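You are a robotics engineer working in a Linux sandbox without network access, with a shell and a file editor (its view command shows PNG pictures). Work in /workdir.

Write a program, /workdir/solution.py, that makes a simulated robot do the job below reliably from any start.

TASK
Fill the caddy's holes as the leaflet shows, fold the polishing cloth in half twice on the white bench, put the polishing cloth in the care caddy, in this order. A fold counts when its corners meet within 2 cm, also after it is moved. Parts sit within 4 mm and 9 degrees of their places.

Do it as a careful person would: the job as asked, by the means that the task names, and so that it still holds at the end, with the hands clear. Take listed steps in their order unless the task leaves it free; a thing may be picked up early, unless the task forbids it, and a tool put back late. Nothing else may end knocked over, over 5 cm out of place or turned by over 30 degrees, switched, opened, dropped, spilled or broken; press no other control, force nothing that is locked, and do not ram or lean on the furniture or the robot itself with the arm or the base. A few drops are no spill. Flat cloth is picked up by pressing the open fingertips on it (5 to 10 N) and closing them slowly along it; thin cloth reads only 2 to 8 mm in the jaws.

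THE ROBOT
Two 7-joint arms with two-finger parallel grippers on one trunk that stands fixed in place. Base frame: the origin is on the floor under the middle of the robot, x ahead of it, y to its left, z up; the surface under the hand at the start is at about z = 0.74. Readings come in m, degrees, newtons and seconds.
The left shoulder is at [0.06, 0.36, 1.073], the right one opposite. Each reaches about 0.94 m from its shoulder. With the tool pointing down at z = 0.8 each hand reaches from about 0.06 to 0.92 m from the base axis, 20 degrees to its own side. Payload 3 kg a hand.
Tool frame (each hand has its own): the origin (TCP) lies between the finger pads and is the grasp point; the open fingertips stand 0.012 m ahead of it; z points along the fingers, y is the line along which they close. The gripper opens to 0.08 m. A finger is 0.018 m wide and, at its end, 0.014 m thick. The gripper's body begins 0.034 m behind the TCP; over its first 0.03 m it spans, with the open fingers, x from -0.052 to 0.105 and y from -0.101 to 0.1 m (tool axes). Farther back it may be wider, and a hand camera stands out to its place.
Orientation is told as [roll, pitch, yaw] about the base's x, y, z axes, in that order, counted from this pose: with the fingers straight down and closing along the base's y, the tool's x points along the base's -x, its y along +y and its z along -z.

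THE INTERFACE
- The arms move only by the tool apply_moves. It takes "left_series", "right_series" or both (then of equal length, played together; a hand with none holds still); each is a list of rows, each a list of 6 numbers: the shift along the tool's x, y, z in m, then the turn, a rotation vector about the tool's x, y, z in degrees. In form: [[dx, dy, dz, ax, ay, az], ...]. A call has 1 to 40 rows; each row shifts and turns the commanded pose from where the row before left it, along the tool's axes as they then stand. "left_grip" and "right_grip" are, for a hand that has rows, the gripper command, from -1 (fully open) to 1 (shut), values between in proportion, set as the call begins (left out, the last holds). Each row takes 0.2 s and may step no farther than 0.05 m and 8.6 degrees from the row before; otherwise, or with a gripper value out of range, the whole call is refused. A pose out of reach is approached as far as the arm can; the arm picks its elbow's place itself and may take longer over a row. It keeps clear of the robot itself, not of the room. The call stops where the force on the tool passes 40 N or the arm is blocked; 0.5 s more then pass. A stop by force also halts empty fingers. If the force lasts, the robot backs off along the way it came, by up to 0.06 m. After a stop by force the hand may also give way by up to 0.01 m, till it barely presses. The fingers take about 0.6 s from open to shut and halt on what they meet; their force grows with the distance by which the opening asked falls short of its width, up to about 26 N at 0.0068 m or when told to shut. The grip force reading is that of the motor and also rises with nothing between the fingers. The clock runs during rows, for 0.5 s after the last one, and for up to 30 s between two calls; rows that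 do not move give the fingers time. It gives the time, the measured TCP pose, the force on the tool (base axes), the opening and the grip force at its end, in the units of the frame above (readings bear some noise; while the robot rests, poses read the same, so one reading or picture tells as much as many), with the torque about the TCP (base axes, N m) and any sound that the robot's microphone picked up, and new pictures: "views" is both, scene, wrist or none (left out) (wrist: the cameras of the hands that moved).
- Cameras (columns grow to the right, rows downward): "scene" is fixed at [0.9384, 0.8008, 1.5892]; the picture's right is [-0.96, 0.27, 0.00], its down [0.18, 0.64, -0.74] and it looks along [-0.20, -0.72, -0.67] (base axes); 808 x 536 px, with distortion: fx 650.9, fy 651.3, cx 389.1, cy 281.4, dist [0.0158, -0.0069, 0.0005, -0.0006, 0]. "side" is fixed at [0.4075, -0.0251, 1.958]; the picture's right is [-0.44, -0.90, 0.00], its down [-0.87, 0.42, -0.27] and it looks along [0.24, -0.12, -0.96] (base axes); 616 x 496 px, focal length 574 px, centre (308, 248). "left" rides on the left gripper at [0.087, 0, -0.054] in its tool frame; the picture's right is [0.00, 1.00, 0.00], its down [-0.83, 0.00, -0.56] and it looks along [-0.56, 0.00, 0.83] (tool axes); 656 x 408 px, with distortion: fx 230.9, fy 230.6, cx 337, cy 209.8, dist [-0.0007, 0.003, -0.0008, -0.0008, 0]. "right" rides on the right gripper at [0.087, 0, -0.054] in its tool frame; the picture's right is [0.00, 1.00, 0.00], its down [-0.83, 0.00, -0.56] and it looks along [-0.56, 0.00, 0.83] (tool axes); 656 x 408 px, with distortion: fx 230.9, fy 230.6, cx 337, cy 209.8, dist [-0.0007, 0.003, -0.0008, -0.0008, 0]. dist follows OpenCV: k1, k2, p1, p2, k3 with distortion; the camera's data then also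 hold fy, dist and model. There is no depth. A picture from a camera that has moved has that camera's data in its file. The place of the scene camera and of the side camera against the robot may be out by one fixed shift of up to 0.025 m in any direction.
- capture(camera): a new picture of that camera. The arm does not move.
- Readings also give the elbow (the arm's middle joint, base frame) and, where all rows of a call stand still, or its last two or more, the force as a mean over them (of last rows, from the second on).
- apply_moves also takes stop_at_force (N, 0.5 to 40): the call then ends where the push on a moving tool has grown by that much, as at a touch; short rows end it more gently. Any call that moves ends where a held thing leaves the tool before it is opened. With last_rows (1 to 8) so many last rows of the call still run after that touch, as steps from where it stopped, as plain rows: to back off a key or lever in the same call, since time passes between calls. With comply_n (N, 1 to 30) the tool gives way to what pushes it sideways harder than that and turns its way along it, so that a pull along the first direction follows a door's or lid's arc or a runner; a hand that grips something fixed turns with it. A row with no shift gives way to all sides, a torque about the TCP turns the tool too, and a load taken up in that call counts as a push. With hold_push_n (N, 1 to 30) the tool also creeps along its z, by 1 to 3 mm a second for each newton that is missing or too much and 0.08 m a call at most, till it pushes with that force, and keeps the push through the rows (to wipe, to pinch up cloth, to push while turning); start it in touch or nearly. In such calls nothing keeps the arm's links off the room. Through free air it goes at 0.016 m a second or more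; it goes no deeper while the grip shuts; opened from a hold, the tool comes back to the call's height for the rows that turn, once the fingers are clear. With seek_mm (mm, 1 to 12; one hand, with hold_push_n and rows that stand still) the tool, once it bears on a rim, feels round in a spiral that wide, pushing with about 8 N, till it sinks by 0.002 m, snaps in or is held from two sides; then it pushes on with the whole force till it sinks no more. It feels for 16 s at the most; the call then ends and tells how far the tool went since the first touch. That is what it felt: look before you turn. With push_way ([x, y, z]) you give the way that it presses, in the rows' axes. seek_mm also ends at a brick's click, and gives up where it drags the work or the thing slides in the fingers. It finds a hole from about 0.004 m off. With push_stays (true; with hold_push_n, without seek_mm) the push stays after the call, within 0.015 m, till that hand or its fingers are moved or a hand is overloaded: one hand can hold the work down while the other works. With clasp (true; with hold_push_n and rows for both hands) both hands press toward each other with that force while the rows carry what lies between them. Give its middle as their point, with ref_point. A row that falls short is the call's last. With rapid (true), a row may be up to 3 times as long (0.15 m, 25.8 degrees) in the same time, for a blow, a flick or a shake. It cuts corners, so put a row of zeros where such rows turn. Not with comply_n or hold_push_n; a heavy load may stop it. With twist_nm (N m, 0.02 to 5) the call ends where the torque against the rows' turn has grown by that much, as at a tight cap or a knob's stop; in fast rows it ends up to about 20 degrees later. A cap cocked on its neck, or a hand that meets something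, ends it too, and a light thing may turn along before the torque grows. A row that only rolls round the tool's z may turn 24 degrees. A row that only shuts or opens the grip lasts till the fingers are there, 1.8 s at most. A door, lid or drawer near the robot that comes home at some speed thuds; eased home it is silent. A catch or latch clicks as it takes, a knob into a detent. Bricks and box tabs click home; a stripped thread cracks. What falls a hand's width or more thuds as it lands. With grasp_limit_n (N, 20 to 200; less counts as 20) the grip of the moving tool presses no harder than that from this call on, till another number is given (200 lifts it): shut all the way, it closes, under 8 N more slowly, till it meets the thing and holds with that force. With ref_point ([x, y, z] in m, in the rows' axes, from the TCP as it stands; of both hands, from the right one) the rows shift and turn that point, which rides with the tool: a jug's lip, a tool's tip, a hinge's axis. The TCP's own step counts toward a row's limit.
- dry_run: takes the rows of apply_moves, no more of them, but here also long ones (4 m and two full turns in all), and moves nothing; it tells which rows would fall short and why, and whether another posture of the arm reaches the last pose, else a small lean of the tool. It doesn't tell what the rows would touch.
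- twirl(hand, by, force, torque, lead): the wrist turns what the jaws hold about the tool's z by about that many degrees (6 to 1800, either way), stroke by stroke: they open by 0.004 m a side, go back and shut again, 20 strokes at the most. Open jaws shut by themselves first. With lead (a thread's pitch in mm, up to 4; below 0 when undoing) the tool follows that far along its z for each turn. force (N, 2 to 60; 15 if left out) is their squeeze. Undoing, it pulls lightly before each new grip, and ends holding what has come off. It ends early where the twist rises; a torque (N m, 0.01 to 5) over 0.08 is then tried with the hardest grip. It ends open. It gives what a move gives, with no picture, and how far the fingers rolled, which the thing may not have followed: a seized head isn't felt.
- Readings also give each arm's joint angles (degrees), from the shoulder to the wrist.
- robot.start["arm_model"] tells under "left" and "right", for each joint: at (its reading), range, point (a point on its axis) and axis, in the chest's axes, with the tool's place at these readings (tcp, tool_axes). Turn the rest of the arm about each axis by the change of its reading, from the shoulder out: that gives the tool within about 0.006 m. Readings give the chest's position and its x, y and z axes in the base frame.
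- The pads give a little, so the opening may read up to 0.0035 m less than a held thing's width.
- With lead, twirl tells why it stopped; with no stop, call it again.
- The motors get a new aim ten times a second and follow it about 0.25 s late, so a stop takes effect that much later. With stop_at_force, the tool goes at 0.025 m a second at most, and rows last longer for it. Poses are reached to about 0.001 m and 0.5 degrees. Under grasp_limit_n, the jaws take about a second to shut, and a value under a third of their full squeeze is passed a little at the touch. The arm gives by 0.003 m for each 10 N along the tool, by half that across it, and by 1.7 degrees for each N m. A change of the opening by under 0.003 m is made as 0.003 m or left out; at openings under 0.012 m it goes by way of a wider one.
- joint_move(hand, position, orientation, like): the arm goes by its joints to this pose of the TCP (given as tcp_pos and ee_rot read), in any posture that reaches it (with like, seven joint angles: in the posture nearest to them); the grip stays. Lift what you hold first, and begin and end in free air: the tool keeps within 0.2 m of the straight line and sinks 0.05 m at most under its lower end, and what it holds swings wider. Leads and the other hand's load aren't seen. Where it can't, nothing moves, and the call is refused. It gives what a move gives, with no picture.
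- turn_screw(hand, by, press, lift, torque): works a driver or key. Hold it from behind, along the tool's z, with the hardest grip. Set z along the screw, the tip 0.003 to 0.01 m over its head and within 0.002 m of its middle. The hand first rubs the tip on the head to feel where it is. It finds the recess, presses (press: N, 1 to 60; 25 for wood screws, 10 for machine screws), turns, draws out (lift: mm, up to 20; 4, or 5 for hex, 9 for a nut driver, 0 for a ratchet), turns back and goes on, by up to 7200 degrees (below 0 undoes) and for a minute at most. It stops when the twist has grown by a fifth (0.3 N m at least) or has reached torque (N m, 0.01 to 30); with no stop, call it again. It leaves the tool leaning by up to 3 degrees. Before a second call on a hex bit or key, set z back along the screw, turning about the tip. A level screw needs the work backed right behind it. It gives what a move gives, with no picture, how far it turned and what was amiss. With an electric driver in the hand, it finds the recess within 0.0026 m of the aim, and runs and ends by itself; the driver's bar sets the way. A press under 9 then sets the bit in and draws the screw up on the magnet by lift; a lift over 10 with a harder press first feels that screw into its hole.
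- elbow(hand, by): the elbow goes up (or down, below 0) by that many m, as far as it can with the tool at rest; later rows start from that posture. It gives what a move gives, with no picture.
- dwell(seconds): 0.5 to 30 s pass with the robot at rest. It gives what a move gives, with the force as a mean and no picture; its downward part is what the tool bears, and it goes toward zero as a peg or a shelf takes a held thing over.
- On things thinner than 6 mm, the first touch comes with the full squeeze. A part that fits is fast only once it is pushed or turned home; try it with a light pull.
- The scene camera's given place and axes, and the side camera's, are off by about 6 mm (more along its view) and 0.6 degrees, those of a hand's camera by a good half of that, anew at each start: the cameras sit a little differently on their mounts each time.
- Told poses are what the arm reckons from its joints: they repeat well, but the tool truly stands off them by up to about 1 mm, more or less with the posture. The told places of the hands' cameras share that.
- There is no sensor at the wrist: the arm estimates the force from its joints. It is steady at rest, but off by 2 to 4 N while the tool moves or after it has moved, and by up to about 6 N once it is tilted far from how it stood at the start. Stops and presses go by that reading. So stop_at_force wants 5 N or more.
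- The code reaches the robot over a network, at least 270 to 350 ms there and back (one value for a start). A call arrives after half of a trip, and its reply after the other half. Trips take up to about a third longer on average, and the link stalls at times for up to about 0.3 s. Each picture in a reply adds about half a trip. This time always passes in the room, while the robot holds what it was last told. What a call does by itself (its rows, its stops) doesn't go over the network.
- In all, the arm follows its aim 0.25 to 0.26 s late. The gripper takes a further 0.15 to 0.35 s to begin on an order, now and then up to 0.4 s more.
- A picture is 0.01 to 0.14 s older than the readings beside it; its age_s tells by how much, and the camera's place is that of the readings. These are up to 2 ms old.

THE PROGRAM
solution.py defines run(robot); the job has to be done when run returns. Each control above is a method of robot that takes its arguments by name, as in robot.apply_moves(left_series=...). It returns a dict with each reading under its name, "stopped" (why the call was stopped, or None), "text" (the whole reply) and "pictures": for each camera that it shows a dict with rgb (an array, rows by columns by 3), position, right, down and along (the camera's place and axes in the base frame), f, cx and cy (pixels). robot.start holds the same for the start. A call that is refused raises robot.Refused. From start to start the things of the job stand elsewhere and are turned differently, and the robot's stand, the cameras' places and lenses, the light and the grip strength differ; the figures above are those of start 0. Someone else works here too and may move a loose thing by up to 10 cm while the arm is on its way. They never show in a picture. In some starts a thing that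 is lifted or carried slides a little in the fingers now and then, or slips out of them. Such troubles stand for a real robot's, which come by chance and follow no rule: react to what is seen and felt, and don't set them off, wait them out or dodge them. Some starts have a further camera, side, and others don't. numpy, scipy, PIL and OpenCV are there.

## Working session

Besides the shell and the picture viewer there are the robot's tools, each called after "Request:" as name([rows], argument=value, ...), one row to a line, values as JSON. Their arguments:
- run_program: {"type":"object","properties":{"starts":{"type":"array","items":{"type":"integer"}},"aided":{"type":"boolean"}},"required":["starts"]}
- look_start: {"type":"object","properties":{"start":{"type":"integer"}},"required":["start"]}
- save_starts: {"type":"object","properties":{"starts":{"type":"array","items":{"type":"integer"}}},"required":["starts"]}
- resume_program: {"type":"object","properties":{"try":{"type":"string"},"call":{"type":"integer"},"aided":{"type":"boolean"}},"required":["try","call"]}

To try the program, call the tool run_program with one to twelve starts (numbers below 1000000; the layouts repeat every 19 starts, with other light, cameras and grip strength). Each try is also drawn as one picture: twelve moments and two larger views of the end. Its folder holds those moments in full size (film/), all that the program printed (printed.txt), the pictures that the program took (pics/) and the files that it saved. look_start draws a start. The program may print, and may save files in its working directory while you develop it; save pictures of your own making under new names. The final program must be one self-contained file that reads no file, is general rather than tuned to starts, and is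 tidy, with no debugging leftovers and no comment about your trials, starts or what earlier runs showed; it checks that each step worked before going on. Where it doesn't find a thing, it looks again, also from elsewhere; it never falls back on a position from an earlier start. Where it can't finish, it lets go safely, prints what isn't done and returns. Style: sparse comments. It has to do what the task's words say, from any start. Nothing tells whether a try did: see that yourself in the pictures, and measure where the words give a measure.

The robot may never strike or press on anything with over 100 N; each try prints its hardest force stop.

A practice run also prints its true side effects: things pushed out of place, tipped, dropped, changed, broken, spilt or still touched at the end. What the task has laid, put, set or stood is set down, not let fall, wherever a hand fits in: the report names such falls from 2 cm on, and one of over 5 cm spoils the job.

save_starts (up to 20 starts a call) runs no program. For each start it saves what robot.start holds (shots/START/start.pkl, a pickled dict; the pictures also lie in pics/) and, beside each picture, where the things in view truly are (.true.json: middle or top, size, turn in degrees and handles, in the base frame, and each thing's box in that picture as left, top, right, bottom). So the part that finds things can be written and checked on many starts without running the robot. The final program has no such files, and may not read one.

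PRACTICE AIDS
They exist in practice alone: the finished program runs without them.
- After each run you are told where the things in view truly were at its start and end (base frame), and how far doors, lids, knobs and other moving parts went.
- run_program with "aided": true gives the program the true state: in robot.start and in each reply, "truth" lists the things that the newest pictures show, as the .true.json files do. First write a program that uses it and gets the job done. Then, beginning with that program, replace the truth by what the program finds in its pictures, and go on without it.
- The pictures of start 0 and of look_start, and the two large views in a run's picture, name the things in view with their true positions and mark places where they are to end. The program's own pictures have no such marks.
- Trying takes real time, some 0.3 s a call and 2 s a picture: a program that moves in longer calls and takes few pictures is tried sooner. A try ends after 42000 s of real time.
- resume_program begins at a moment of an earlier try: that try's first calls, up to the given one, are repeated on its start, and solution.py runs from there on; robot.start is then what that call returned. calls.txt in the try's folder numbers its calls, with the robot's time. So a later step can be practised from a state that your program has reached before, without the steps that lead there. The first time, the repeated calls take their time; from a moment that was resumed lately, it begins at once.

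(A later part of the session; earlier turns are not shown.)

```bash
cd /workdir; ls; cat dev/var.py; cat dev/build.sh; wc -l src/*.py solution.py
```

```text
__pycache__
dev
pics
runs
shots
solution.py
src
start0
v


PARTS, CLOTH, DROP = True, False, {}
P, O, M, B, RC, YC = KINDS
VAR = [dict(DROP={P: (.4, 25), RC: (.8, 0)}), dict(DROP={O: (.8, 25), B: (.3, 0)}), dict(DROP={M: (.8, 0), YC: (.3, 20)}),
       dict(DROP={P: (.8, -25), M: (.3, 0)}), dict(DROP={O: (.3, -25), B: (.8, 0)}), {}]
#!/bin/bash
# build.sh  -> dev build (dev/var.py sets variants);  build.sh final -> clean program
cd /workdir
if [ "$1" = final ]; then cat src/*.py | grep -v '#D$' > solution.py
else cat src/a_head.py dev/dbg.py $(ls src/*.py | grep -v a_head) dev/var.py > solution.py; fi
python -m py_compile solution.py && wc -l solution.py
    86 src/a_head.py
   173 src/b1_view.py
   211 src/b2_parts.py
    50 src/b3_cloth.py
   132 src/c_arms.py
   162 src/d_bench.py
   277 src/e_fill.py
   278 src/f_cloth.py
    26 src/z_run.py
  1460 solution.py
  2855 total
```

```bash
cd /workdir; cat src/a_head.py src/c_arms.py src/d_bench.py
```

```text
"""Fill the care caddy, fold the polishing cloth twice and lay it in the caddy's tray."""
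from collections import namedtuple

import cv2
import numpy as np
from scipy import ndimage
from scipy.optimize import least_squares
from scipy.spatial.transform import Rotation as Rot

X, Y, Z = np.eye(3)
DOWN = np.diag([-1.0, 1.0, -1.0])
HANDS = ("left", "right")
SHOULDER = {"left": np.array([0.06, 0.36, 1.073]), "right": np.array([0.06, -0.36, 1.073])}
BENCH, FLAT, TRAY, SOCKET, HOLDER_TOP, RIM = 0.740, 0.7415, 0.746, 0.748, 0.760, 0.7745
CADDY, HOLDER, TRAY_HALF = (0.266, 0.26), (0.164, 0.036), (0.1, 0.124)
TIP, CAMERA, GAZE = 0.012, np.array([0.087, 0, -0.054]), np.array([-0.56, 0, 0.83])
LEAFLET_SLOPE = 0.635

# Low and high corners of boxes in tool axes that cover a shut finger and the rest of the hand.
FINGER = np.array([[(-10, 0, -12), (-11, 0, -40)], [(10, 16, 12), (11, 28, -12)]]) / 1000
BODY = np.array([[(-24, -102, -55), (-33, -104, -110), (-53, -23, -110), (0, -20, -110), (-70, -70, -280)],
                 [(24, 102, -34), (33, 104, -50), (0, 23, -38), (107, 20, -35), (70, 70, -110)]]) / 1000

# Lengths in mm. hole: place along the row and radius; hold: grip height and width;
# bands: from, to, radius and colour.
Kind = namedtuple("Kind", "hole hold bands")
KINDS = {
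    "polish bottle": Kind((99, 22.1), (110, 24), [(0, 50.3, 21, "blue"), (50.3, 80.8, 21, "label"),
                                                  (80.8, 88, 20.8, "blue"), (100.3, 117, 11.8, "white")]),
    "oil bottle": Kind((44, 18.1), (95, 24), [(0, 34.8, 17, "brown"), (42.3, 65.5, 17, "label"),
                                              (65.5, 74, 16.8, "brown"), (85.8, 102, 11.9, "black")]),
    "marker": Kind((2, 10.2), (80, 19), [(0, 60, 9, "grey"), (60, 96, 9.2, "black")]),
    "brush": Kind((-34, 8.2), (77, 15), [(0, 71, 6.9, "green"), (87.6, 102.3, 7.3, "cream")]),
    "red crayon": Kind((-70, 11.2), (51, 20), [(0, 58, 10, "red"), (58, 72, 8.4, "black")]),
    "yellow crayon": Kind((-108, 11.2), (51, 20), [(0, 58, 10, "yellow"), (58, 72, 8.4, "tan")]),
}


class Trouble(Exception):
    pass


def unit(v):
    return v / np.maximum(np.linalg.norm(v, axis=-1, keepdims=True), 1e-9)


def norm(v):
    return np.linalg.norm(v, axis=-1)


def at(p, z):
    return np.array([p[0], p[1], z])


def heading(deg):
    a = np.radians(deg)
    return np.stack([np.cos(a), np.sin(a), 0 * a], -1)


def bearing(v):
    return np.degrees(np.arctan2(v[1], v[0]))


def wrap(deg):
    return (deg + 180) % 360 - 180


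def about(axis, deg):
    return Rot.from_rotvec(unit(axis) * np.radians(deg)).as_matrix()


def ori(yaw, lean=0.0):
    """Tool axes; a positive lean tips the fingers away from the camera's side."""
    return Rot.from_euler("yz", [-lean, yaw], degrees=True).as_matrix() @ DOWN


def angle_between(a, b):
    return np.degrees(Rot.from_matrix(a.T @ b).magnitude())


def height(name):
    return KINDS[name].bands[-1][1] / 1000


def radius(name):
    return KINDS[name].bands[0][2] / 1000


class Arms:
    """Absolute poses on top of the robot's relative rows."""

    def __init__(self, robot):
        self.robot, self.reading, self.asked = robot, robot.start, dict.fromkeys(HANDS, 0.08)

    def pose(self, hand):
        turn = Rot.from_euler("xyz", self.reading[hand + "_ee_rot"], degrees=True)
        return np.array(self.reading[hand + "_tcp_pos"]), turn.as_matrix() @ DOWN

    def width(self, hand):
        return self.reading[hand + "_grip_width"]

    def rows(self, ways, step, turn):
        now = {h: self.pose(h) for h in ways}
        rows = {h: [] for h in ways}
        for goals in zip(*ways.values()):
            legs = {h: (p - now[h][0], Rot.from_matrix(now[h][1].T @ R).as_rotvec()) for h, (p, R) in zip(ways, goals)}
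            n = max(1, *(int(np.ceil(max(norm(s) / step, np.degrees(norm(w)) / turn))) for s, w in legs.values()))
            for h, (shift, w) in legs.items():
                for i in range(n):
                    axes = now[h][1] @ Rot.from_rotvec(w * i / n).as_matrix()
                    rows[h].append([*(shift @ axes / n).tolist(), *(np.degrees(w) / n).tolist()])
            now = dict(zip(ways, goals))
        return rows

    def play(self, rows, grip=None, **options):
        """grip: the opening asked, in m."""
        for h in rows if grip is not None else ():
            self.asked[h], options[h + "_grip"] = grip, float(np.clip(1 - grip / 0.04, -1, 1))
        for i in range(0, len(next(iter(rows.values()))), 40):
            self.reading = self.robot.apply_moves(**{h + "_series": r[i:i + 40] for h, r in rows.items()}, **options)
            DBG.call(self.reading, rows)  #D
            if self.reading["stopped"]:
                return False
        return True

    def follow(self, ways, step=0.04, turn=8.0, **options):
        """Move through the poses; tell whether the last one was reached."""
        done = self.play(self.rows(ways, step, turn), **options)
        if done and not all(self.near(h, way[-1]) for h, way in ways.items()): L('!! short', DBG.tag, [(mm(self.pose(h)[0] - w[-1][0]), round(angle_between(self.pose(h)[1], w[-1][1]))) for h, w in ways.items()])  #D
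        return done and all(self.near(h, way[-1]) for h, way in ways.items())

    def near(self, hand, goal, within=0.005):
        p, R = self.pose(hand)
        return norm(p - goal[0]) < within and angle_between(R, goal[1]) < 4

    def go(self, hand, p, R, **options):
        return self.follow({hand: [(p, R)]}, **options)

    def shift(self, hands, by, **options):
        return self.follow({h: [(self.pose(h)[0] + by, self.pose(h)[1])] for h in hands}, **options)

    def rest(self, hands, count, **options):
        return self.play({h: [[0.0] * 6] * count for h in hands}, **options)

    def reaches(self, hand, way):
        rows = self.rows({hand: way}, 0.3, 45.0)[hand]
        try:
            return "every row is in reach" in self.robot.dry_run(**{hand + "_series": rows})["text"]
        except self.robot.Refused:
            return False


def hand_gap(p, R, opening, balls):
    """Distance from the hand to the balls (x, y, z, radius), and from its body to the bench."""
    low, high = np.hstack([np.add(FINGER, [0, opening / 2, 0]), BODY])
    q = (balls[:, :3] - p) @ R
    q[:, 1] = abs(q[:, 1])
    gap = norm(np.maximum(np.maximum(low - q[:, None], q[:, None] - high), 0)).min(1) - balls[:, 3]
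    return min(gap.min(initial=1), p[2] + np.minimum(*BODY * R[2]).sum(1).min() - BENCH)


def clear(p, R, load, balls):
    """Whether the hand, and a held part even if it has slid down, keep away from the balls."""
    near = balls[norm(balls[:, :3] - p) < 0.3]
    if not load:
        return hand_gap(p, R, 0.05, near) > 0.018
    own = part_balls(load[0], p + R @ load[1], R @ load[2])[::2]
    own = np.vstack([own, own - [0, 0, 0.025 - radius(load[0]), 0]])
    gap = (norm(own[:, None, :3] - near[:, :3]) - own[:, 3:] - near[:, 3]).min(initial=1)
    return min(gap, hand_gap(p, R, 2 * radius(load[0]), near)) > 0.01


def in_sight(p, R, points, balls):
    """Whether the hand's camera looks down on the points with no ball in between."""
    eye = p + R @ CAMERA
    rays = points - eye
    if (unit(rays) @ R @ GAZE).min() < 0.79 or unit(rays)[:, 2].mean() > -0.55:
        return False
    along = np.clip((balls[:, :3] - eye) @ rays.T / (rays ** 2).sum(1), 0, 1)
    return (norm(eye + along[..., None] * rays - balls[:, None, :3]) > balls[:, 3:]).all()


def ease(hand, p, R):
    """How far (m, roughly) a pose is from the arm's full stretch, full fold and straight wrist."""
    z = R[:, 2]
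    out = p - 0.21 * z - SHOULDER[hand]
    wrist = out - 0.088 * unit(out - (out @ z) * z)
    span = norm(wrist)
    if span > 0.719:
        return 0.719 - span
    bend = np.arccos(np.clip((span ** 2 + 0.393 ** 2 - 0.327 ** 2) / (2 * span * 0.393), -1, 1)) - 0.21
    forearm = about(np.cross(Z, wrist), np.degrees(bend)) @ unit(wrist)
    return min(0.719 - span, span - 0.25, 0.1 * np.arccos(np.clip(forearm @ z, -1, 1)))


def drawn_in(hand, p, R, margin):
    """The pose, moved toward the shoulder as far as the arm's reach demands."""
    while ease(hand, p, R) < margin and norm((p - SHOULDER[hand])[:2]) > 0.5:
        p = p - unit(at(p - SHOULDER[hand], 0)) * 0.01
    return p, R


def yaw_range(hand, p):
    middle = bearing(p - SHOULDER[hand]) + (45 if hand == "right" else -45)
    return middle - 150, middle + 150


def sweep(hand, a, b, turn=45.0, step=1.0):
    """Poses from a to b that roll the wrist the way its range allows."""
    ends = []
    for p, R in (a, b):
        lean = Rot.from_rotvec(unit(np.cross(R[:, 2], Z)) * np.arccos(np.clip(-R[2, 2], -1, 1)))
        middle = np.mean(yaw_range(hand, p))
        yaw = middle + wrap(bearing(-lean.inv().apply(R[:, 0])) - middle)
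        ends.append(np.r_[p, lean.as_rotvec(degrees=True) @ about(Z, yaw), yaw])
    change = ends[1] - ends[0]
    count = int(max(norm(change[3:]) / turn, norm(change[:3]) / step)) + 2
    return [(x[:3], about(Z, x[6]) @ about(x[3:6], norm(x[3:6])) @ DOWN) for x in np.linspace(*ends, count)]


PARK = {"left": (np.array([0.5, 0.48, 1.06]), ori(-60)), "right": (np.array([0.5, -0.48, 1.06]), ori(60))}
# Postures as place, yaw and joint angles. With the elbow out the wrist stays bent low down near the trunk.
ELBOW_UP = ([0.575, -0.33, 1.06], 0, [0, -5, 0, 125, 0, 60, 0])
ELBOW_OUT = {"left": ([0.5, 0.3, 1.0], -90, [-87, 63, 106, 138, -61, 80, -38]),
             "right": ([0.5, -0.12, 1.0], 90, [-59, 52, 98, 129, -55, 73, -23])}
SURVEY = [((0.62, -0.02, 1.04), -65), ((0.66, 0, 1.04), 0), ((0.66, -0.3, 1.04), 0), ((0.66, -0.26, 1.04), 90),
          ((0.7, -0.2, 1.05), 170)]
BENCH_BOX = (0.3, 1.0, -0.55, 0.4)


class Bench(Arms):
    """What is known of the things on the bench, and moving and looking among them."""

    def __init__(self, robot):
        super().__init__(robot)
        self.fix = {h: np.zeros(6) for h in HANDS}
        self.parts, self.seated = {}, []
        self.caddy = self.holder = self.leaflet = self.edge = self.cloth = None

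    def view(self, hand):
        return View(self.reading["pictures"][hand], self.fix[hand], self.pose(hand), self.width(hand))

    def tray(self):
        return at(self.caddy, TRAY) - heading(self.caddy[2]) * 0.03

    def balls(self, skip=None):
        poses = {**self.parts, **{n: (hole_place(self.caddy, n, SOCKET), Z) for n in self.seated}}
        balls = [part_balls(n, *pose) for n, pose in poses.items() if n != skip]
        if self.caddy is not None:
            middle, row, side = at(self.caddy, RIM - 0.002), heading(self.caddy[2]), heading(self.caddy[2] + 90)
            balls += [slab_balls(middle + row * 0.102, row * 0.03, side * 0.128), slab_balls(middle - row * 0.131, row * 0.002, side * 0.128)]
            balls += [slab_balls(middle + side * s, row * 0.131, side * 0.002) for s in (-0.127, 0.127)]
        if self.holder is not None:
            balls.append(slab_balls(at(self.holder, HOLDER_TOP - 0.002), heading(self.holder[2]) * 0.081, heading(self.holder[2] + 90) * 0.017))
        return np.vstack(balls + [[[0, 0, 0, 0]] if self.leaflet is None else self.leaflet])

    def travel(self, hand, p, R, load=None, **options):
        """Cross at the lowest clear height; load is a held part with its foot and axis in tool axes."""
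        here, turned = self.pose(hand)
        balls = self.balls(load and load[0])
        for z in np.arange(min(here[2], p[2]), 1.1, 0.01):
            ends = (at(here, max(z, here[2])), turned), (at(p, max(z, p[2])), R)
            if all(clear(*pose, load, balls) for pose in sweep(hand, *ends, 10, 0.02)[1:-1]):
                break
        else:
            ends = (at(here, 1.1), turned), (at(p, 1.1), R)
        first, *between, last = sweep(hand, *ends)
        return self.follow({hand: [first, *(drawn_in(hand, *pose, 0.005) for pose in between), last] + [(p, R)] * 3},
                           step=0.025 if load else 0.04, **options)

    def park(self, hand):
        if not self.near(hand, PARK[hand], 0.03):
            self.shift([hand], Z * max(0.0, 0.96 - self.pose(hand)[0][2]))
            self.travel(hand, *PARK[hand], grip=0.08)

    def posture(self, hand, p, yaw, joints):
        DBG.tag = 'ready'  #D
        self.travel(hand, np.array(p), ori(yaw), grip=0.08)
        try:
            self.reading = self.robot.joint_move(hand=hand, position=p, orientation=[0, 0, yaw], like=joints)
            DBG.call(self.reading, [hand])  #D
        except self.robot.Refused:
            L('# note refused', traceback.format_exc()[-200:])  #D
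            pass

    def look(self, stands, load=None, lean=-5):
        """Views of the right hand's camera; with no load given the hand opens."""
        self.park("left")
        views = []
        for p, yaw in stands:
            p, R = drawn_in("right", np.array(p), ori(yaw, lean), 0.02)
            while hand_gap(p, R, 0.08, self.balls()) < 0.03:
                p = p + [-0.01, 0, 0.005]
            if not self.travel("right", p, R, load, grip=0.08 if load is None else None, views="wrist"):
                self.rest(["right"], 2, views="wrist")
            views.append(self.view("right"))
        return views

    def look_at(self, spot, load=None, z=0.98):
        yaws = (-50, 40, 130)
        return self.look([(at(spot - heading(yaw) * 0.05, z), yaw) for yaw in yaws], load)

    def survey(self):
        views = [self.view("right")]
        for shift in (0, -0.08, 0.08):
            views += self.look([(np.add(p, [0, shift, 0]), yaw) for p, yaw in SURVEY])
            self.leaflet = find_leaflet(views) if self.leaflet is None else self.leaflet
            if self.find_caddy(views, calibrate=True) or self.find_caddy(views, rough_caddy(views, KINDS), True):
                self.locate(views, BENCH_BOX, [n for n in KINDS if n not in self.parts])
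                self.edge = find_edge(views, 0.0)
                if len(self.parts) == len(KINDS) and self.leaflet is not None and self.edge:
                    break
        else:
            raise Trouble("the caddy, its parts, the leaflet and the bench's edge were not all found")
        self.cloth = rough_cloth(views)
        marker, brush = self.parts["marker"][0], self.parts["brush"][0]
        self.holder = np.r_[(0.75 * marker + 0.25 * brush)[:2], bearing(brush - marker)]

    def find_caddy(self, views, guess=None, calibrate=False):
        """Update the caddy's pose from its empty holes; tell whether they are where expected."""
        caddy = self.caddy if guess is None else guess
        if caddy is None:
            return False
        empty = [n for n in KINDS if n not in self.seated]
        for within in (0.008, 0.003):
            seen = [(v, n, spot_hole(v, hole_place(caddy, n), KINDS[n].hole[1] / 1000, within)) for v in views for n in empty]
            seen = [s for s in seen if s[2] is not None]
            if len({s[1] for s in seen}) < (1 if len(views) == 1 else (len(empty) + 1) // 2):
                return False
            caddy = fit_caddy(seen, caddy, self.fix["right"] if calibrate else None)
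        self.caddy = caddy
        return True

    def renew(self, views):
        """Follow the filled caddy and the holder, if they have been moved."""
        self.caddy = rough_caddy(views, [], self.caddy)
        DBG.place('caddy', self.caddy)  #D
        self.holder = find_box(views, HOLDER_TOP, HOLDER, self.holder, beside=self.caddy)
        DBG.place('holder', self.holder)  #D

    def locate(self, views, box, names):
        """Find the parts, standing or lying; return those that were found."""
        found = []
        for name in names:
            taken = [part_balls(n, *self.parts[n]) for n in self.parts if n in found or n not in names]
            taken += [part_balls(n, hole_place(self.caddy, n, SOCKET), Z) for n in self.seated]
            taken = np.vstack(taken + [[[0, 0, 0, 0]] if self.leaflet is None else self.leaflet])
            best = seek_part(views, name, box, False, taken)
            if best[2] < 0.53:
                best = max(best, seek_part(views, name, box, True, taken), key=lambda b: b[2])
            DBG.part('locate', name, *best)  #D
            if best[2] > 0.45:
                self.parts[name] = best[:2]
                found.append(name)
        return found

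    def search(self, name, spot):
        """Look for a part around the spot, and failing that over the whole bench."""
        DBG.tag = 'search ' + name  #D
        self.parts.pop(name, None)
        for wide in (False, True, False, True):
            views = self.look(SURVEY) if wide else self.look_at(spot)
            self.find_caddy(views)
            hole = hole_place(self.caddy, name, SOCKET)
            if refine_part(views, name, hole, Z, 0.002)[2] > 0.33:
                self.parts[name] = hole, Z
                return
            box = BENCH_BOX if wide else (spot[0] - 0.2, spot[0] + 0.2, spot[1] - 0.2, spot[1] + 0.2)
            if not self.locate(views, box, [name]):
                continue
            self.locate(views, box, [n for n in self.parts if n != name and norm((self.parts[n][0] - spot)[:2]) < 0.15])
            foot, axis = self.parts[name]
            middle = foot + axis * height(name) / 2
            if axis[2] > 0.99 and not wide:
                return
            spot, views = middle, self.look_at(middle, z=0.94)
            if self.locate(views, (spot[0] - 0.08, spot[0] + 0.08, spot[1] - 0.08, spot[1] + 0.08), [name]):
                return
            del self.parts[name]
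        raise Trouble(f"the {name} was not found")
```

```bash
cd /workdir; cat src/e_fill.py src/z_run.py; cat dev/dbg.py
```

```text
Stance = namedtuple("Stance", "score p R foot axis")
SLACK, CARRY = 0.015, 0.06
PROBES = [(0, 0), (2.5, 0), (-2.5, 0), (5, 0), (-5, 0), (0, 2.5), (0, -2.5), (3, 2.6), (-3, -2.6), (3, -2.6), (-3, 2.6)]


class Grip(namedtuple("Grip", "lean foot width")):
    """lean: of the hand when the part stands upright; foot: the part's foot in tool axes."""

    def load(self, name):
        return name, self.foot, Z @ ori(0, self.lean)


def upright(axis):
    return axis[2] > 0.99


def tip_drop(lean):
    """How far the fingertips of a leaning hand reach below its grasp point."""
    return TIP * np.cos(np.radians(lean)) + 0.01 * np.sin(np.radians(abs(lean)))


def grips(name, axis):
    hold, width = np.divide(KINDS[name].hold, 1000)
    if upright(axis):
        return [Grip(lean, -Z * (hold + tip_drop(lean) - TIP) @ ori(0, lean), width)
                for lean in (0, -12, 12, -24, 24, -36, 32, -48, 42, 52)]
    found = []
    for hold, width in [(hold, width)] + [(share * height(name), 2 * radius(name)) for share in (0.6, 0.42, 0.2)]:
        for lean in (-48, 48, -56, 58, -62, -70, -78, 75, -88, 88):
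            short = max(0.0, tip_drop(90 - abs(lean)) + 0.001 - radius(name))
            found.append(Grip(lean, (X * short * np.sign(lean) - Z * hold) @ ori(0, lean), width))
    return found


def stances(hand, foot, axis, grip, balls):
    """Hand poses that have the part at this pose, the roomiest first."""
    if upright(axis):
        turns = [ori(yaw, grip.lean) for yaw in np.arange(*yaw_range(hand, foot), 10)]
    else:
        turns = [about(np.cross(Z, axis), np.degrees(np.arccos(axis[2]))) @ ori(bearing(axis) + 180 * (grip.lean < 0), grip.lean)]
    near, found = balls[norm(balls[:, :3] - foot) < 0.35], []
    for R in turns:
        p = foot - R @ grip.foot
        slack = min(ease(hand, p, R), ease(hand, p + Z * 0.1, R))
        gap = hand_gap(p, R, grip.width + SLACK, near) if slack > 0.002 else -1
        if gap > 0.001:
            found.append(Stance(min(gap, 0.018) + 2 * min(gap, 0.008) + 0.3 * min(slack, 0.05), p, R, foot, axis))
    return sorted(found, key=lambda s: -s.score)


class Filler(Bench):
    """Puts the parts into the caddy's holes."""

    def free_spots(self, balls):
        spots = grid(np.arange(self.edge + 0.1, 0.72, 0.03), np.arange(-0.15, 0.26, 0.03), [BENCH]).reshape(-1, 3)
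        room = norm(spots[:, None, :2] - balls[:, :2]).min(1)
        room[norm(spots[:, :2] - self.caddy[:2]) < 0.2] = 0
        return spots[np.argsort(0.1 * norm(spots - [0.6, 0, BENCH]) - np.minimum(room, 0.14))[:2]]

    def destinations(self, hand, name, grip, home):
        """Stances at the part's hole if it is to go home, or else at a free spot where it can be gripped anew."""
        balls = self.balls(name)
        found = stances(hand, hole_place(self.caddy, name, SOCKET), Z, grip, balls) if home else []
        if found:
            return found
        spots = self.free_spots(balls)
        goals = [(s, Z, 0.1) for s in spots if -grip.foot @ (Z @ ori(0, grip.lean)) > 0.4 * height(name)]
        if abs(grip.lean) > 45:
            goals += [(spots[0] + Z * radius(name) - heading(a) * 0.05, heading(a), 0.2) for a in (-60, -90, -120)]
        found = [s._replace(score=s.score - cost) for foot, axis, cost in goals for s in stances(hand, foot, axis, grip, balls)]
        return sorted(found, key=lambda s: -s.score)

    def route(self, hand, stops):
        way, last = [], self.pose(hand)
        for stop in stops:
            way += sweep(hand, (at(last[0], max(last[0][2], 0.95)), last[1]), (at(stop.p, 0.95), stop.R), 90) + [(stop.p, stop.R)]
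            last = stop.p, stop.R
        return way

    def plan(self, name, home):
        """The hand, grip and stance that take the part from where it is, or None."""
        balls = self.balls(name)
        for hand in ("right", "left"):
            options = []
            for grip in grips(name, self.parts[name][1]):
                sources = stances(hand, *self.parts[name], grip, balls)
                for goal in self.destinations(hand, name, grip, home)[:12] if sources else []:
                    for source in sources:
                        turning = len(sweep(hand, source[1:3], goal[1:3], 30)) + len(sweep(hand, self.pose(hand), source[1:3], 30)) / 2
                        options.append((source.score + goal.score - 1e-4 * abs(grip.lean) - 6e-4 * turning, grip, source, goal))
            options.sort(key=lambda o: -o[0])
            while options:
                _, grip, source, goal = options[0]
                if self.reaches(hand, self.route(hand, [source, goal])):
                    L('# plan', name, hand, grip.lean, mm(norm(grip.foot)), round(source.score, 3), round(goal.score, 3), goal.foot)  #D
                    return hand, grip, source
                L('# no reach', hand, grip.lean)  #D
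                bad = 2 if not self.reaches(hand, self.route(hand, [source])) else 3
                options = [o for o in options if o[1].lean != grip.lean or angle_between(o[bad].R, options[0][bad].R) > 25]
        return None

    def pick(self, name, hand, grip, stance, sure):
        """Grip the part; tell whether it was there and is held. sure: it has just been searched for."""
        p, R = stance.p, stance.R
        DBG.tag = 'hover ' + name  #D
        self.park("left" if hand == "right" else "right")
        if not self.travel(hand, at(p, max(0.895, p[2] + 0.06)), R, grip=grip.width + SLACK, views="wrist"):
            return False
        foot, _, quality = refine_part([self.view(hand)], name, stance.foot, stance.axis)
        DBG.part('hover', name, foot, _, quality)  #D
        off = norm(foot - stance.foot)
        if quality < (0.15 if sure else 0.3) or (off > (0.003 if hand == "right" else 0.008) and not sure):
            return False
        if hand == "right" and upright(stance.axis) and off < 0.003:
            p = p + (foot - stance.foot) / 2
        DBG.tag = 'down ' + name  #D
        if self.go(hand, p, R, step=0.02, stop_at_force=12) or self.go(hand, p, R, step=0.005, stop_at_force=8):
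            self.rest([hand], 1, grip=0.0)
            if abs(self.width(hand) - grip.width + 0.001) < 0.005:
                return True
            self.rest([hand], 1, grip=grip.width + SLACK)
        self.shift([hand], Z * 0.08, step=0.02)
        return False

    def holds(self, hand):
        return self.width(hand) > 0.008 and "left the tool" not in (self.reading["stopped"] or "")

    def hover(self, hand, goal, load):
        """Hold the part low beside its hole, on the tray's side if may be, so that the camera sees both."""
        name, R = load[0], goal.R
        spots = [goal.p + Z * CARRY]
        if goal.foot[2] == SOCKET and hand == "right":
            rim = at(goal.foot, RIM) + heading(np.arange(0, 360, 30)) * (KINDS[name].hole[1] / 1000 + 0.004)
            balls, span = self.balls(name), np.arange(-0.075, 0.08, 0.015)
            shifts = grid(span, span, [CARRY, 0.08, 0.1, 0.12]).reshape(-1, 3)
            costs = shifts[:, 2] + 0.4 * norm((goal.foot + shifts - self.tray())[:, :2]) + 0.3 * norm(shifts[:, :2])
            for p in goal.p + shifts[costs.argsort()]:
                fingers = [[*(p + R[:, 1] * side), 0.018] for side in (-0.018, 0.018)]
                hiding = np.vstack([balls[balls[:, 2] > RIM], part_balls(name, p + R @ load[1], R @ load[2]), fingers])
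                if in_sight(p, R, rim, hiding) and ease(hand, p, R) > 0.008 and clear(p, R, load, balls):
                    spots.insert(0, p)
                    break
            L('# spot', mm(spots[0] - goal.p), len(spots))  #D
        DBG.drop(self, hand, name, spots[0], R, load)  #D
        return any(self.holds(hand) and self.travel(hand, p, R, load, views="wrist") for p in spots)

    def carry(self, hand, name, grip, home, play):
        """Bring the part over its destination; return the stance there, or None, and the grip as it now is.

        play: the swing in the fingers, in degrees, that is put down to the picture.
        """
        DBG.tag = 'carry ' + name  #D
        self.shift([hand], Z * 0.035, step=0.012)
        for attempt in range(6):
            if not self.holds(hand):
                break
            load = grip.load(name)
            goals = sorted(self.destinations(hand, name, grip, home)[:12], key=lambda s: 6e-4 * len(sweep(hand, self.pose(hand), s[1:3], 30)) - s.score)
            goal = next((s for s in goals if self.reaches(hand, self.route(hand, [s]))), None)
            if goal is None:
                break
            if not self.hover(hand, goal, load) or not self.holds(hand):
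                continue
            view = self.view(hand)
            p, R = view.tool
            foot, axis = held_pose(view, name, p + R @ load[1], R @ load[2])
            DBG.part('held %s' % (DBG.held,), name, foot, axis, 0)  #D
            swing = np.degrees(np.arcsin(np.cross(R @ load[2], axis) @ R[:, 1]))
            if abs(swing) > play * (1 + attempt / 2):
                grip = grip._replace(lean=grip.lean + swing, foot=(foot - p) @ R)
                continue
            slid = (p + R @ load[1] - foot) @ axis
            if slid > 0.007:
                goal = goal._replace(p=goal.p + goal.axis * slid)
            if goal.foot[2] != SOCKET or hand == "left":
                return goal, grip
            before = self.caddy
            if not self.find_caddy([view]):
                self.shift([hand], Z * 0.06)
                views = self.look_at(hole_place(self.caddy, name), load, 1.03)
                self.find_caddy(views) or self.find_caddy(views, rough_caddy(views, [n for n in KINDS if n not in self.seated], before))
                if attempt < 1 or norm(self.caddy[:2] - before[:2]) > 0.008:
                    continue
            hole = hole_place(self.caddy, name, SOCKET)
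            DBG.hole(name, hole)  #D
            return goal._replace(p=goal.p + hole - goal.foot, foot=hole), grip
        return None, grip

    def sink(self, hand, p, R, lowest):
        """Lower the held part toward p till it bears on something; return the height left over p."""
        for _ in range(3):
            self.follow({hand: [(at(p, lowest + z), R) for z in np.linspace(0.006, 0, 7)]}, step=0.003, stop_at_force=6)
            left = self.pose(hand)[0][2] - p[2]
            if not 0.004 < left < RIM - SOCKET - 0.005 or not self.holds(hand):
                break
        return left

    def set_down(self, hand, name, goal, grip):
        """Lower the part into its hole, feeling round the rim for it, or onto the bench."""
        DBG.tag = 'in'  #D
        rim = RIM - SOCKET if goal.foot[2] == SOCKET else 0.01
        ahead, start = unit(np.cross(goal.R[:, 1], Z)), rim + 0.005
        lowest = min(goal.p[2], (goal.foot - goal.R @ grip.foot)[2]) - 0.004
        self.travel(hand, goal.p + Z * (rim + 0.025), goal.R, grip.load(name))
        for a, b in PROBES:
            if not self.holds(hand):
                return False
            aim = goal.p + (ahead * a + goal.R[:, 1] * b) / 1000
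            if self.pose(hand)[0][2] < aim[2] + start:
                self.go(hand, at(self.pose(hand)[0], aim[2] + start), goal.R)
            self.go(hand, aim + Z * start, goal.R, step=0.005, stop_at_force=8)
            left = self.sink(hand, aim, goal.R, lowest)
            L('# probe', a, b, mm(left))  #D
            if left < start - 0.014 or goal.foot[2] != SOCKET:
                return self.holds(hand)
            start = max(start, left + 0.006)
        return False

    def move(self, name, hand, grip, stance, home, sure):
        """Take the part to its hole or a free spot, and find out where it has ended."""
        spot = stance.foot
        if self.pick(name, hand, grip, stance, sure):
            del self.parts[name]
            for turn in range(4):
                goal, grip = self.carry(hand, name, grip, home and turn < 2, 10 if upright(stance.axis) and not turn else 3)
                if not self.holds(hand) or (goal and self.set_down(hand, name, goal, grip)):
                    break
            else:
                raise Trouble(f"the {name} could not be set down")
            spot, placed = self.pose(hand)[0], self.holds(hand)
            DBG.tag = 'up ' + name  #D
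            self.rest([hand], 1, grip=grip.width + SLACK)
            self.go(hand, at(spot, max(0.91, spot[2] + 0.03)), self.pose(hand)[1], step=0.025, views="wrist")
            if placed:
                self.parts[name], spot = (goal.foot, goal.axis), goal.foot
                if spot[2] == SOCKET and refine_part([self.view(hand)], name, spot, Z, 0.002)[2] > 0.22:
                    return
        self.search(name, spot)

    def stow(self, name):
        """Seat the part; where others stand in the hand's way, set them aside first."""
        for attempt in range(12):
            foot, axis = self.parts[name]
            if upright(axis) and norm((foot - hole_place(self.caddy, name))[:2]) < 0.004:
                del self.parts[name]
                self.seated.append(name)
                return
            if abs(self.reading["right_joint angles"][2]) > 35:
                self.posture("right", *ELBOW_UP)
            middle = foot + axis * height(name) / 2
            gaps = {n: norm((self.parts[n][0] - middle)[:2]) for n in self.parts if n != name}
            for other in [name] + sorted((n for n in gaps if gaps[n] < 0.16), key=gaps.get):
                plan = self.plan(other, other == name)
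                if plan:
                    self.move(other, *plan, other == name, other == name and attempt > 0)
                    break
            else:
                raise Trouble(f"no way was found to grip the {name}")
        raise Trouble(f"the {name} could not be stowed")

    def fill(self):
        self.survey()
        for name in KINDS:
            self.stow(name)
            DBG.part('seated %.0f' % self.reading['clock'], name, hole_place(self.caddy, name, SOCKET), Z, 0)  #D
        DBG.tag = 'filled'  #D
        views = self.look_at((self.caddy + self.holder) * [0.5, 0.5, 0], z=1.04)
        self.renew(views)
        for name in KINDS:
            hole = hole_place(self.caddy, name, SOCKET)
            if refine_part(views, name, hole, Z)[2] < 0.29:
                L('# note not seated', name)  #D
                self.seated.remove(name)
                self.search(name, hole)
                self.stow(name)


def withdraw(job):
    """Lower whatever is still held till it bears on something, let go and take the hands away."""
    hands = [h for h in HANDS if job.asked[h] == 0]
    if hands:
        job.shift(hands, Z * min(0.0, 0.765 - min(job.pose(h)[0][2] for h in hands)), step=0.01, stop_at_force=6)
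        job.release(hands, 0.05)
    for hand in HANDS:
        job.park(hand)


def run(robot):
    job = Folder(robot)
    steps = [("fill the caddy's holes", job.fill), ("fold the cloth once", job.first_fold),
             ("fold the cloth a second time", job.second_fold), ("put the cloth in the caddy", job.lay_in_tray)]
    steps = DBG.begin(job, steps)  #D
    for i, (_, step) in enumerate(steps):
        try:
            step()
        except (Trouble, robot.Refused) as trouble:
            L('!! crash', traceback.format_exc())  #D
            print(f"Stopped: {trouble}. Not done: {'; '.join(name for name, _ in steps[i:])}.")
            break
    withdraw(job)
    L('## clock', job.reading['clock'])  #D


import os, pickle, time, traceback  #D
np.set_printoptions(precision=4, suppress=True, linewidth=200)  #D
def L(*a): print(*a, file=open('log.txt', 'a'))  #D
def mm(v): return np.round(np.asarray(v) * 1000, 1).tolist()  #D
class DBG:  #D
    T = {}; rec = []; tag = ''  #D
    @staticmethod  #D
    def see(r):  #D
        for t in r.get('truth') or []: DBG.T[t['name'] + ('T' if 'top' in t else '')] = t  #D
        if r.get('pictures'):  #D
            DBG.rec.append({'tag': DBG.tag, 'truth': dict(DBG.T), 'seen': [t['name'] for t in r.get('truth') or []], 'pics': {c: {k: v for k, v in p.items() if k != 'rgb'} for c, p in r['pictures'].items()}, **{k: v for k, v in r.items() if k.startswith(('left_', 'right_'))}})  #D
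            pickle.dump(DBG.rec, open('rec.pkl', 'wb'))  #D
    @staticmethod  #D
    def call(r, rows):  #D
        DBG.see(r)  #D
        for h in rows: L(' ', DBG.tag, h[0], r[h + '_tcp_pos'], r[h + '_ee_rot'], 'F', r[h + '_contact_force'], 'w', r[h + '_grip_width'], r['clock'], 'J', np.round(r[h + '_joint angles']).astype(int).tolist(), '!! ' + r['stopped'] if r['stopped'] else '', [l for l in r['text'].split('\n') if 'sound' in l or 'heard' in l] or '')  #D
    @staticmethod  #D
    def true(name): return next(t for n, t in DBG.T.items() if all(w in n for w in name.split()) and ('holder' in name or 'holder' not in n) and 'centre' in t)  #D
    @staticmethod  #D
    def part(tag, name, foot, axis, q):  #D
        try: t = DBG.true(name); e = mm(foot + axis * height(name) / 2 - t['centre']), t['tilt']  #D
        except Exception: e = foot  #D
        L('#', tag, name, e, None if axis is None else round(axis[2], 2), round(q, 2))  #D
    @staticmethod  #D
    def hole(name, p):  #D
        if DBG.T: t = DBG.true('caddy'); L('# hole', name, mm((p - hole_place((*t['centre'][:2], t['yaw'] + 90), name))[:2]))  #D
    @staticmethod  #D
    def place(name, p):  #D
        if DBG.T and p is not None: t = DBG.true(name); p = mm(p[:2] - t['centre'][:2]), round((p[2] - t['yaw']) % 180 - 90, 1)  #D
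        L('# place', DBG.tag, name, p, round(float(DBG.box), 2))  #D
    @staticmethod  #D
    def edge(): return DBG.T['white benchT']['top'][0] - .35 if DBG.T else 0  #D
    @staticmethod  #D
    def cloth(tag, seen=None, origin=None):  #D
        mi = lambda v: str(np.round(np.asarray(v) * 1000).astype(int).tolist()).replace(' ', '')  #D
        T = DBG.T.get('polishing cloth')  #D
        if not T: return L('##', tag, '' if seen is None else mi(seen[:, :2]))  #D
        C = np.array(T['own_corners']); D = max(norm(a - c) for a in C for c in C)  #D
        if tag == 'flat': return L('## flat', mi((seen - C)[:, :2]))  #D
        if tag == 'strip': return L('## strip near', mi(C[[1, 2]] - seen[0]), 'far', mi(C[[0, 3]] - seen[3]), 'over', mi(DBG.edge() - C[[1, 2], 0]), 'seen', mi((seen - seen[0])[1:, :2]), mi(seen[0, 1]))  #D
        L('##', tag, mi(C - (at(C[3], .741) if origin is None else origin)), T['top_z'], T['lies_open'], 'D', mi(D))  #D
    @staticmethod  #D
    def peek(job, hands):  #D
        if DBG.T: job.rest(hands, 1, views='wrist')  #D
    @staticmethod  #D
    def begin(job, steps):  #D
        no = int(os.getcwd().split('start')[-1]); V = VAR[no % len(VAR)]; globals().update(V); L(V)  #D
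        DBG.tag = 'start'; DBG.see(job.robot.start); DBG.tag = 'survey'  #D
        if not CLOTH: return steps[:1]  #D
        return steps if PARTS else [('look', job.survey)] + steps[1:]  #D
    @staticmethod  #D
    def drop(job, hand, name, p, R, load):  #D
        if name not in DROP: return  #D
        share, tilt = DROP.pop(name); here, B = job.pose(hand); q = at(here + (p - here) * share, p[2])  #D
        job.travel(hand, q, B, load); way = unit(at(p - here, 0))  #D
        if tilt: B = about(B[:, 1], tilt) @ B; job.go(hand, q, B)  #D
        job.go(hand, q + way * 0.06, B, step=0.02, grip=0.06); job.shift([hand], Z * 0.08); job.rest([hand], 1, grip=0.0); L('# DROPPED', name, q)  #D
```

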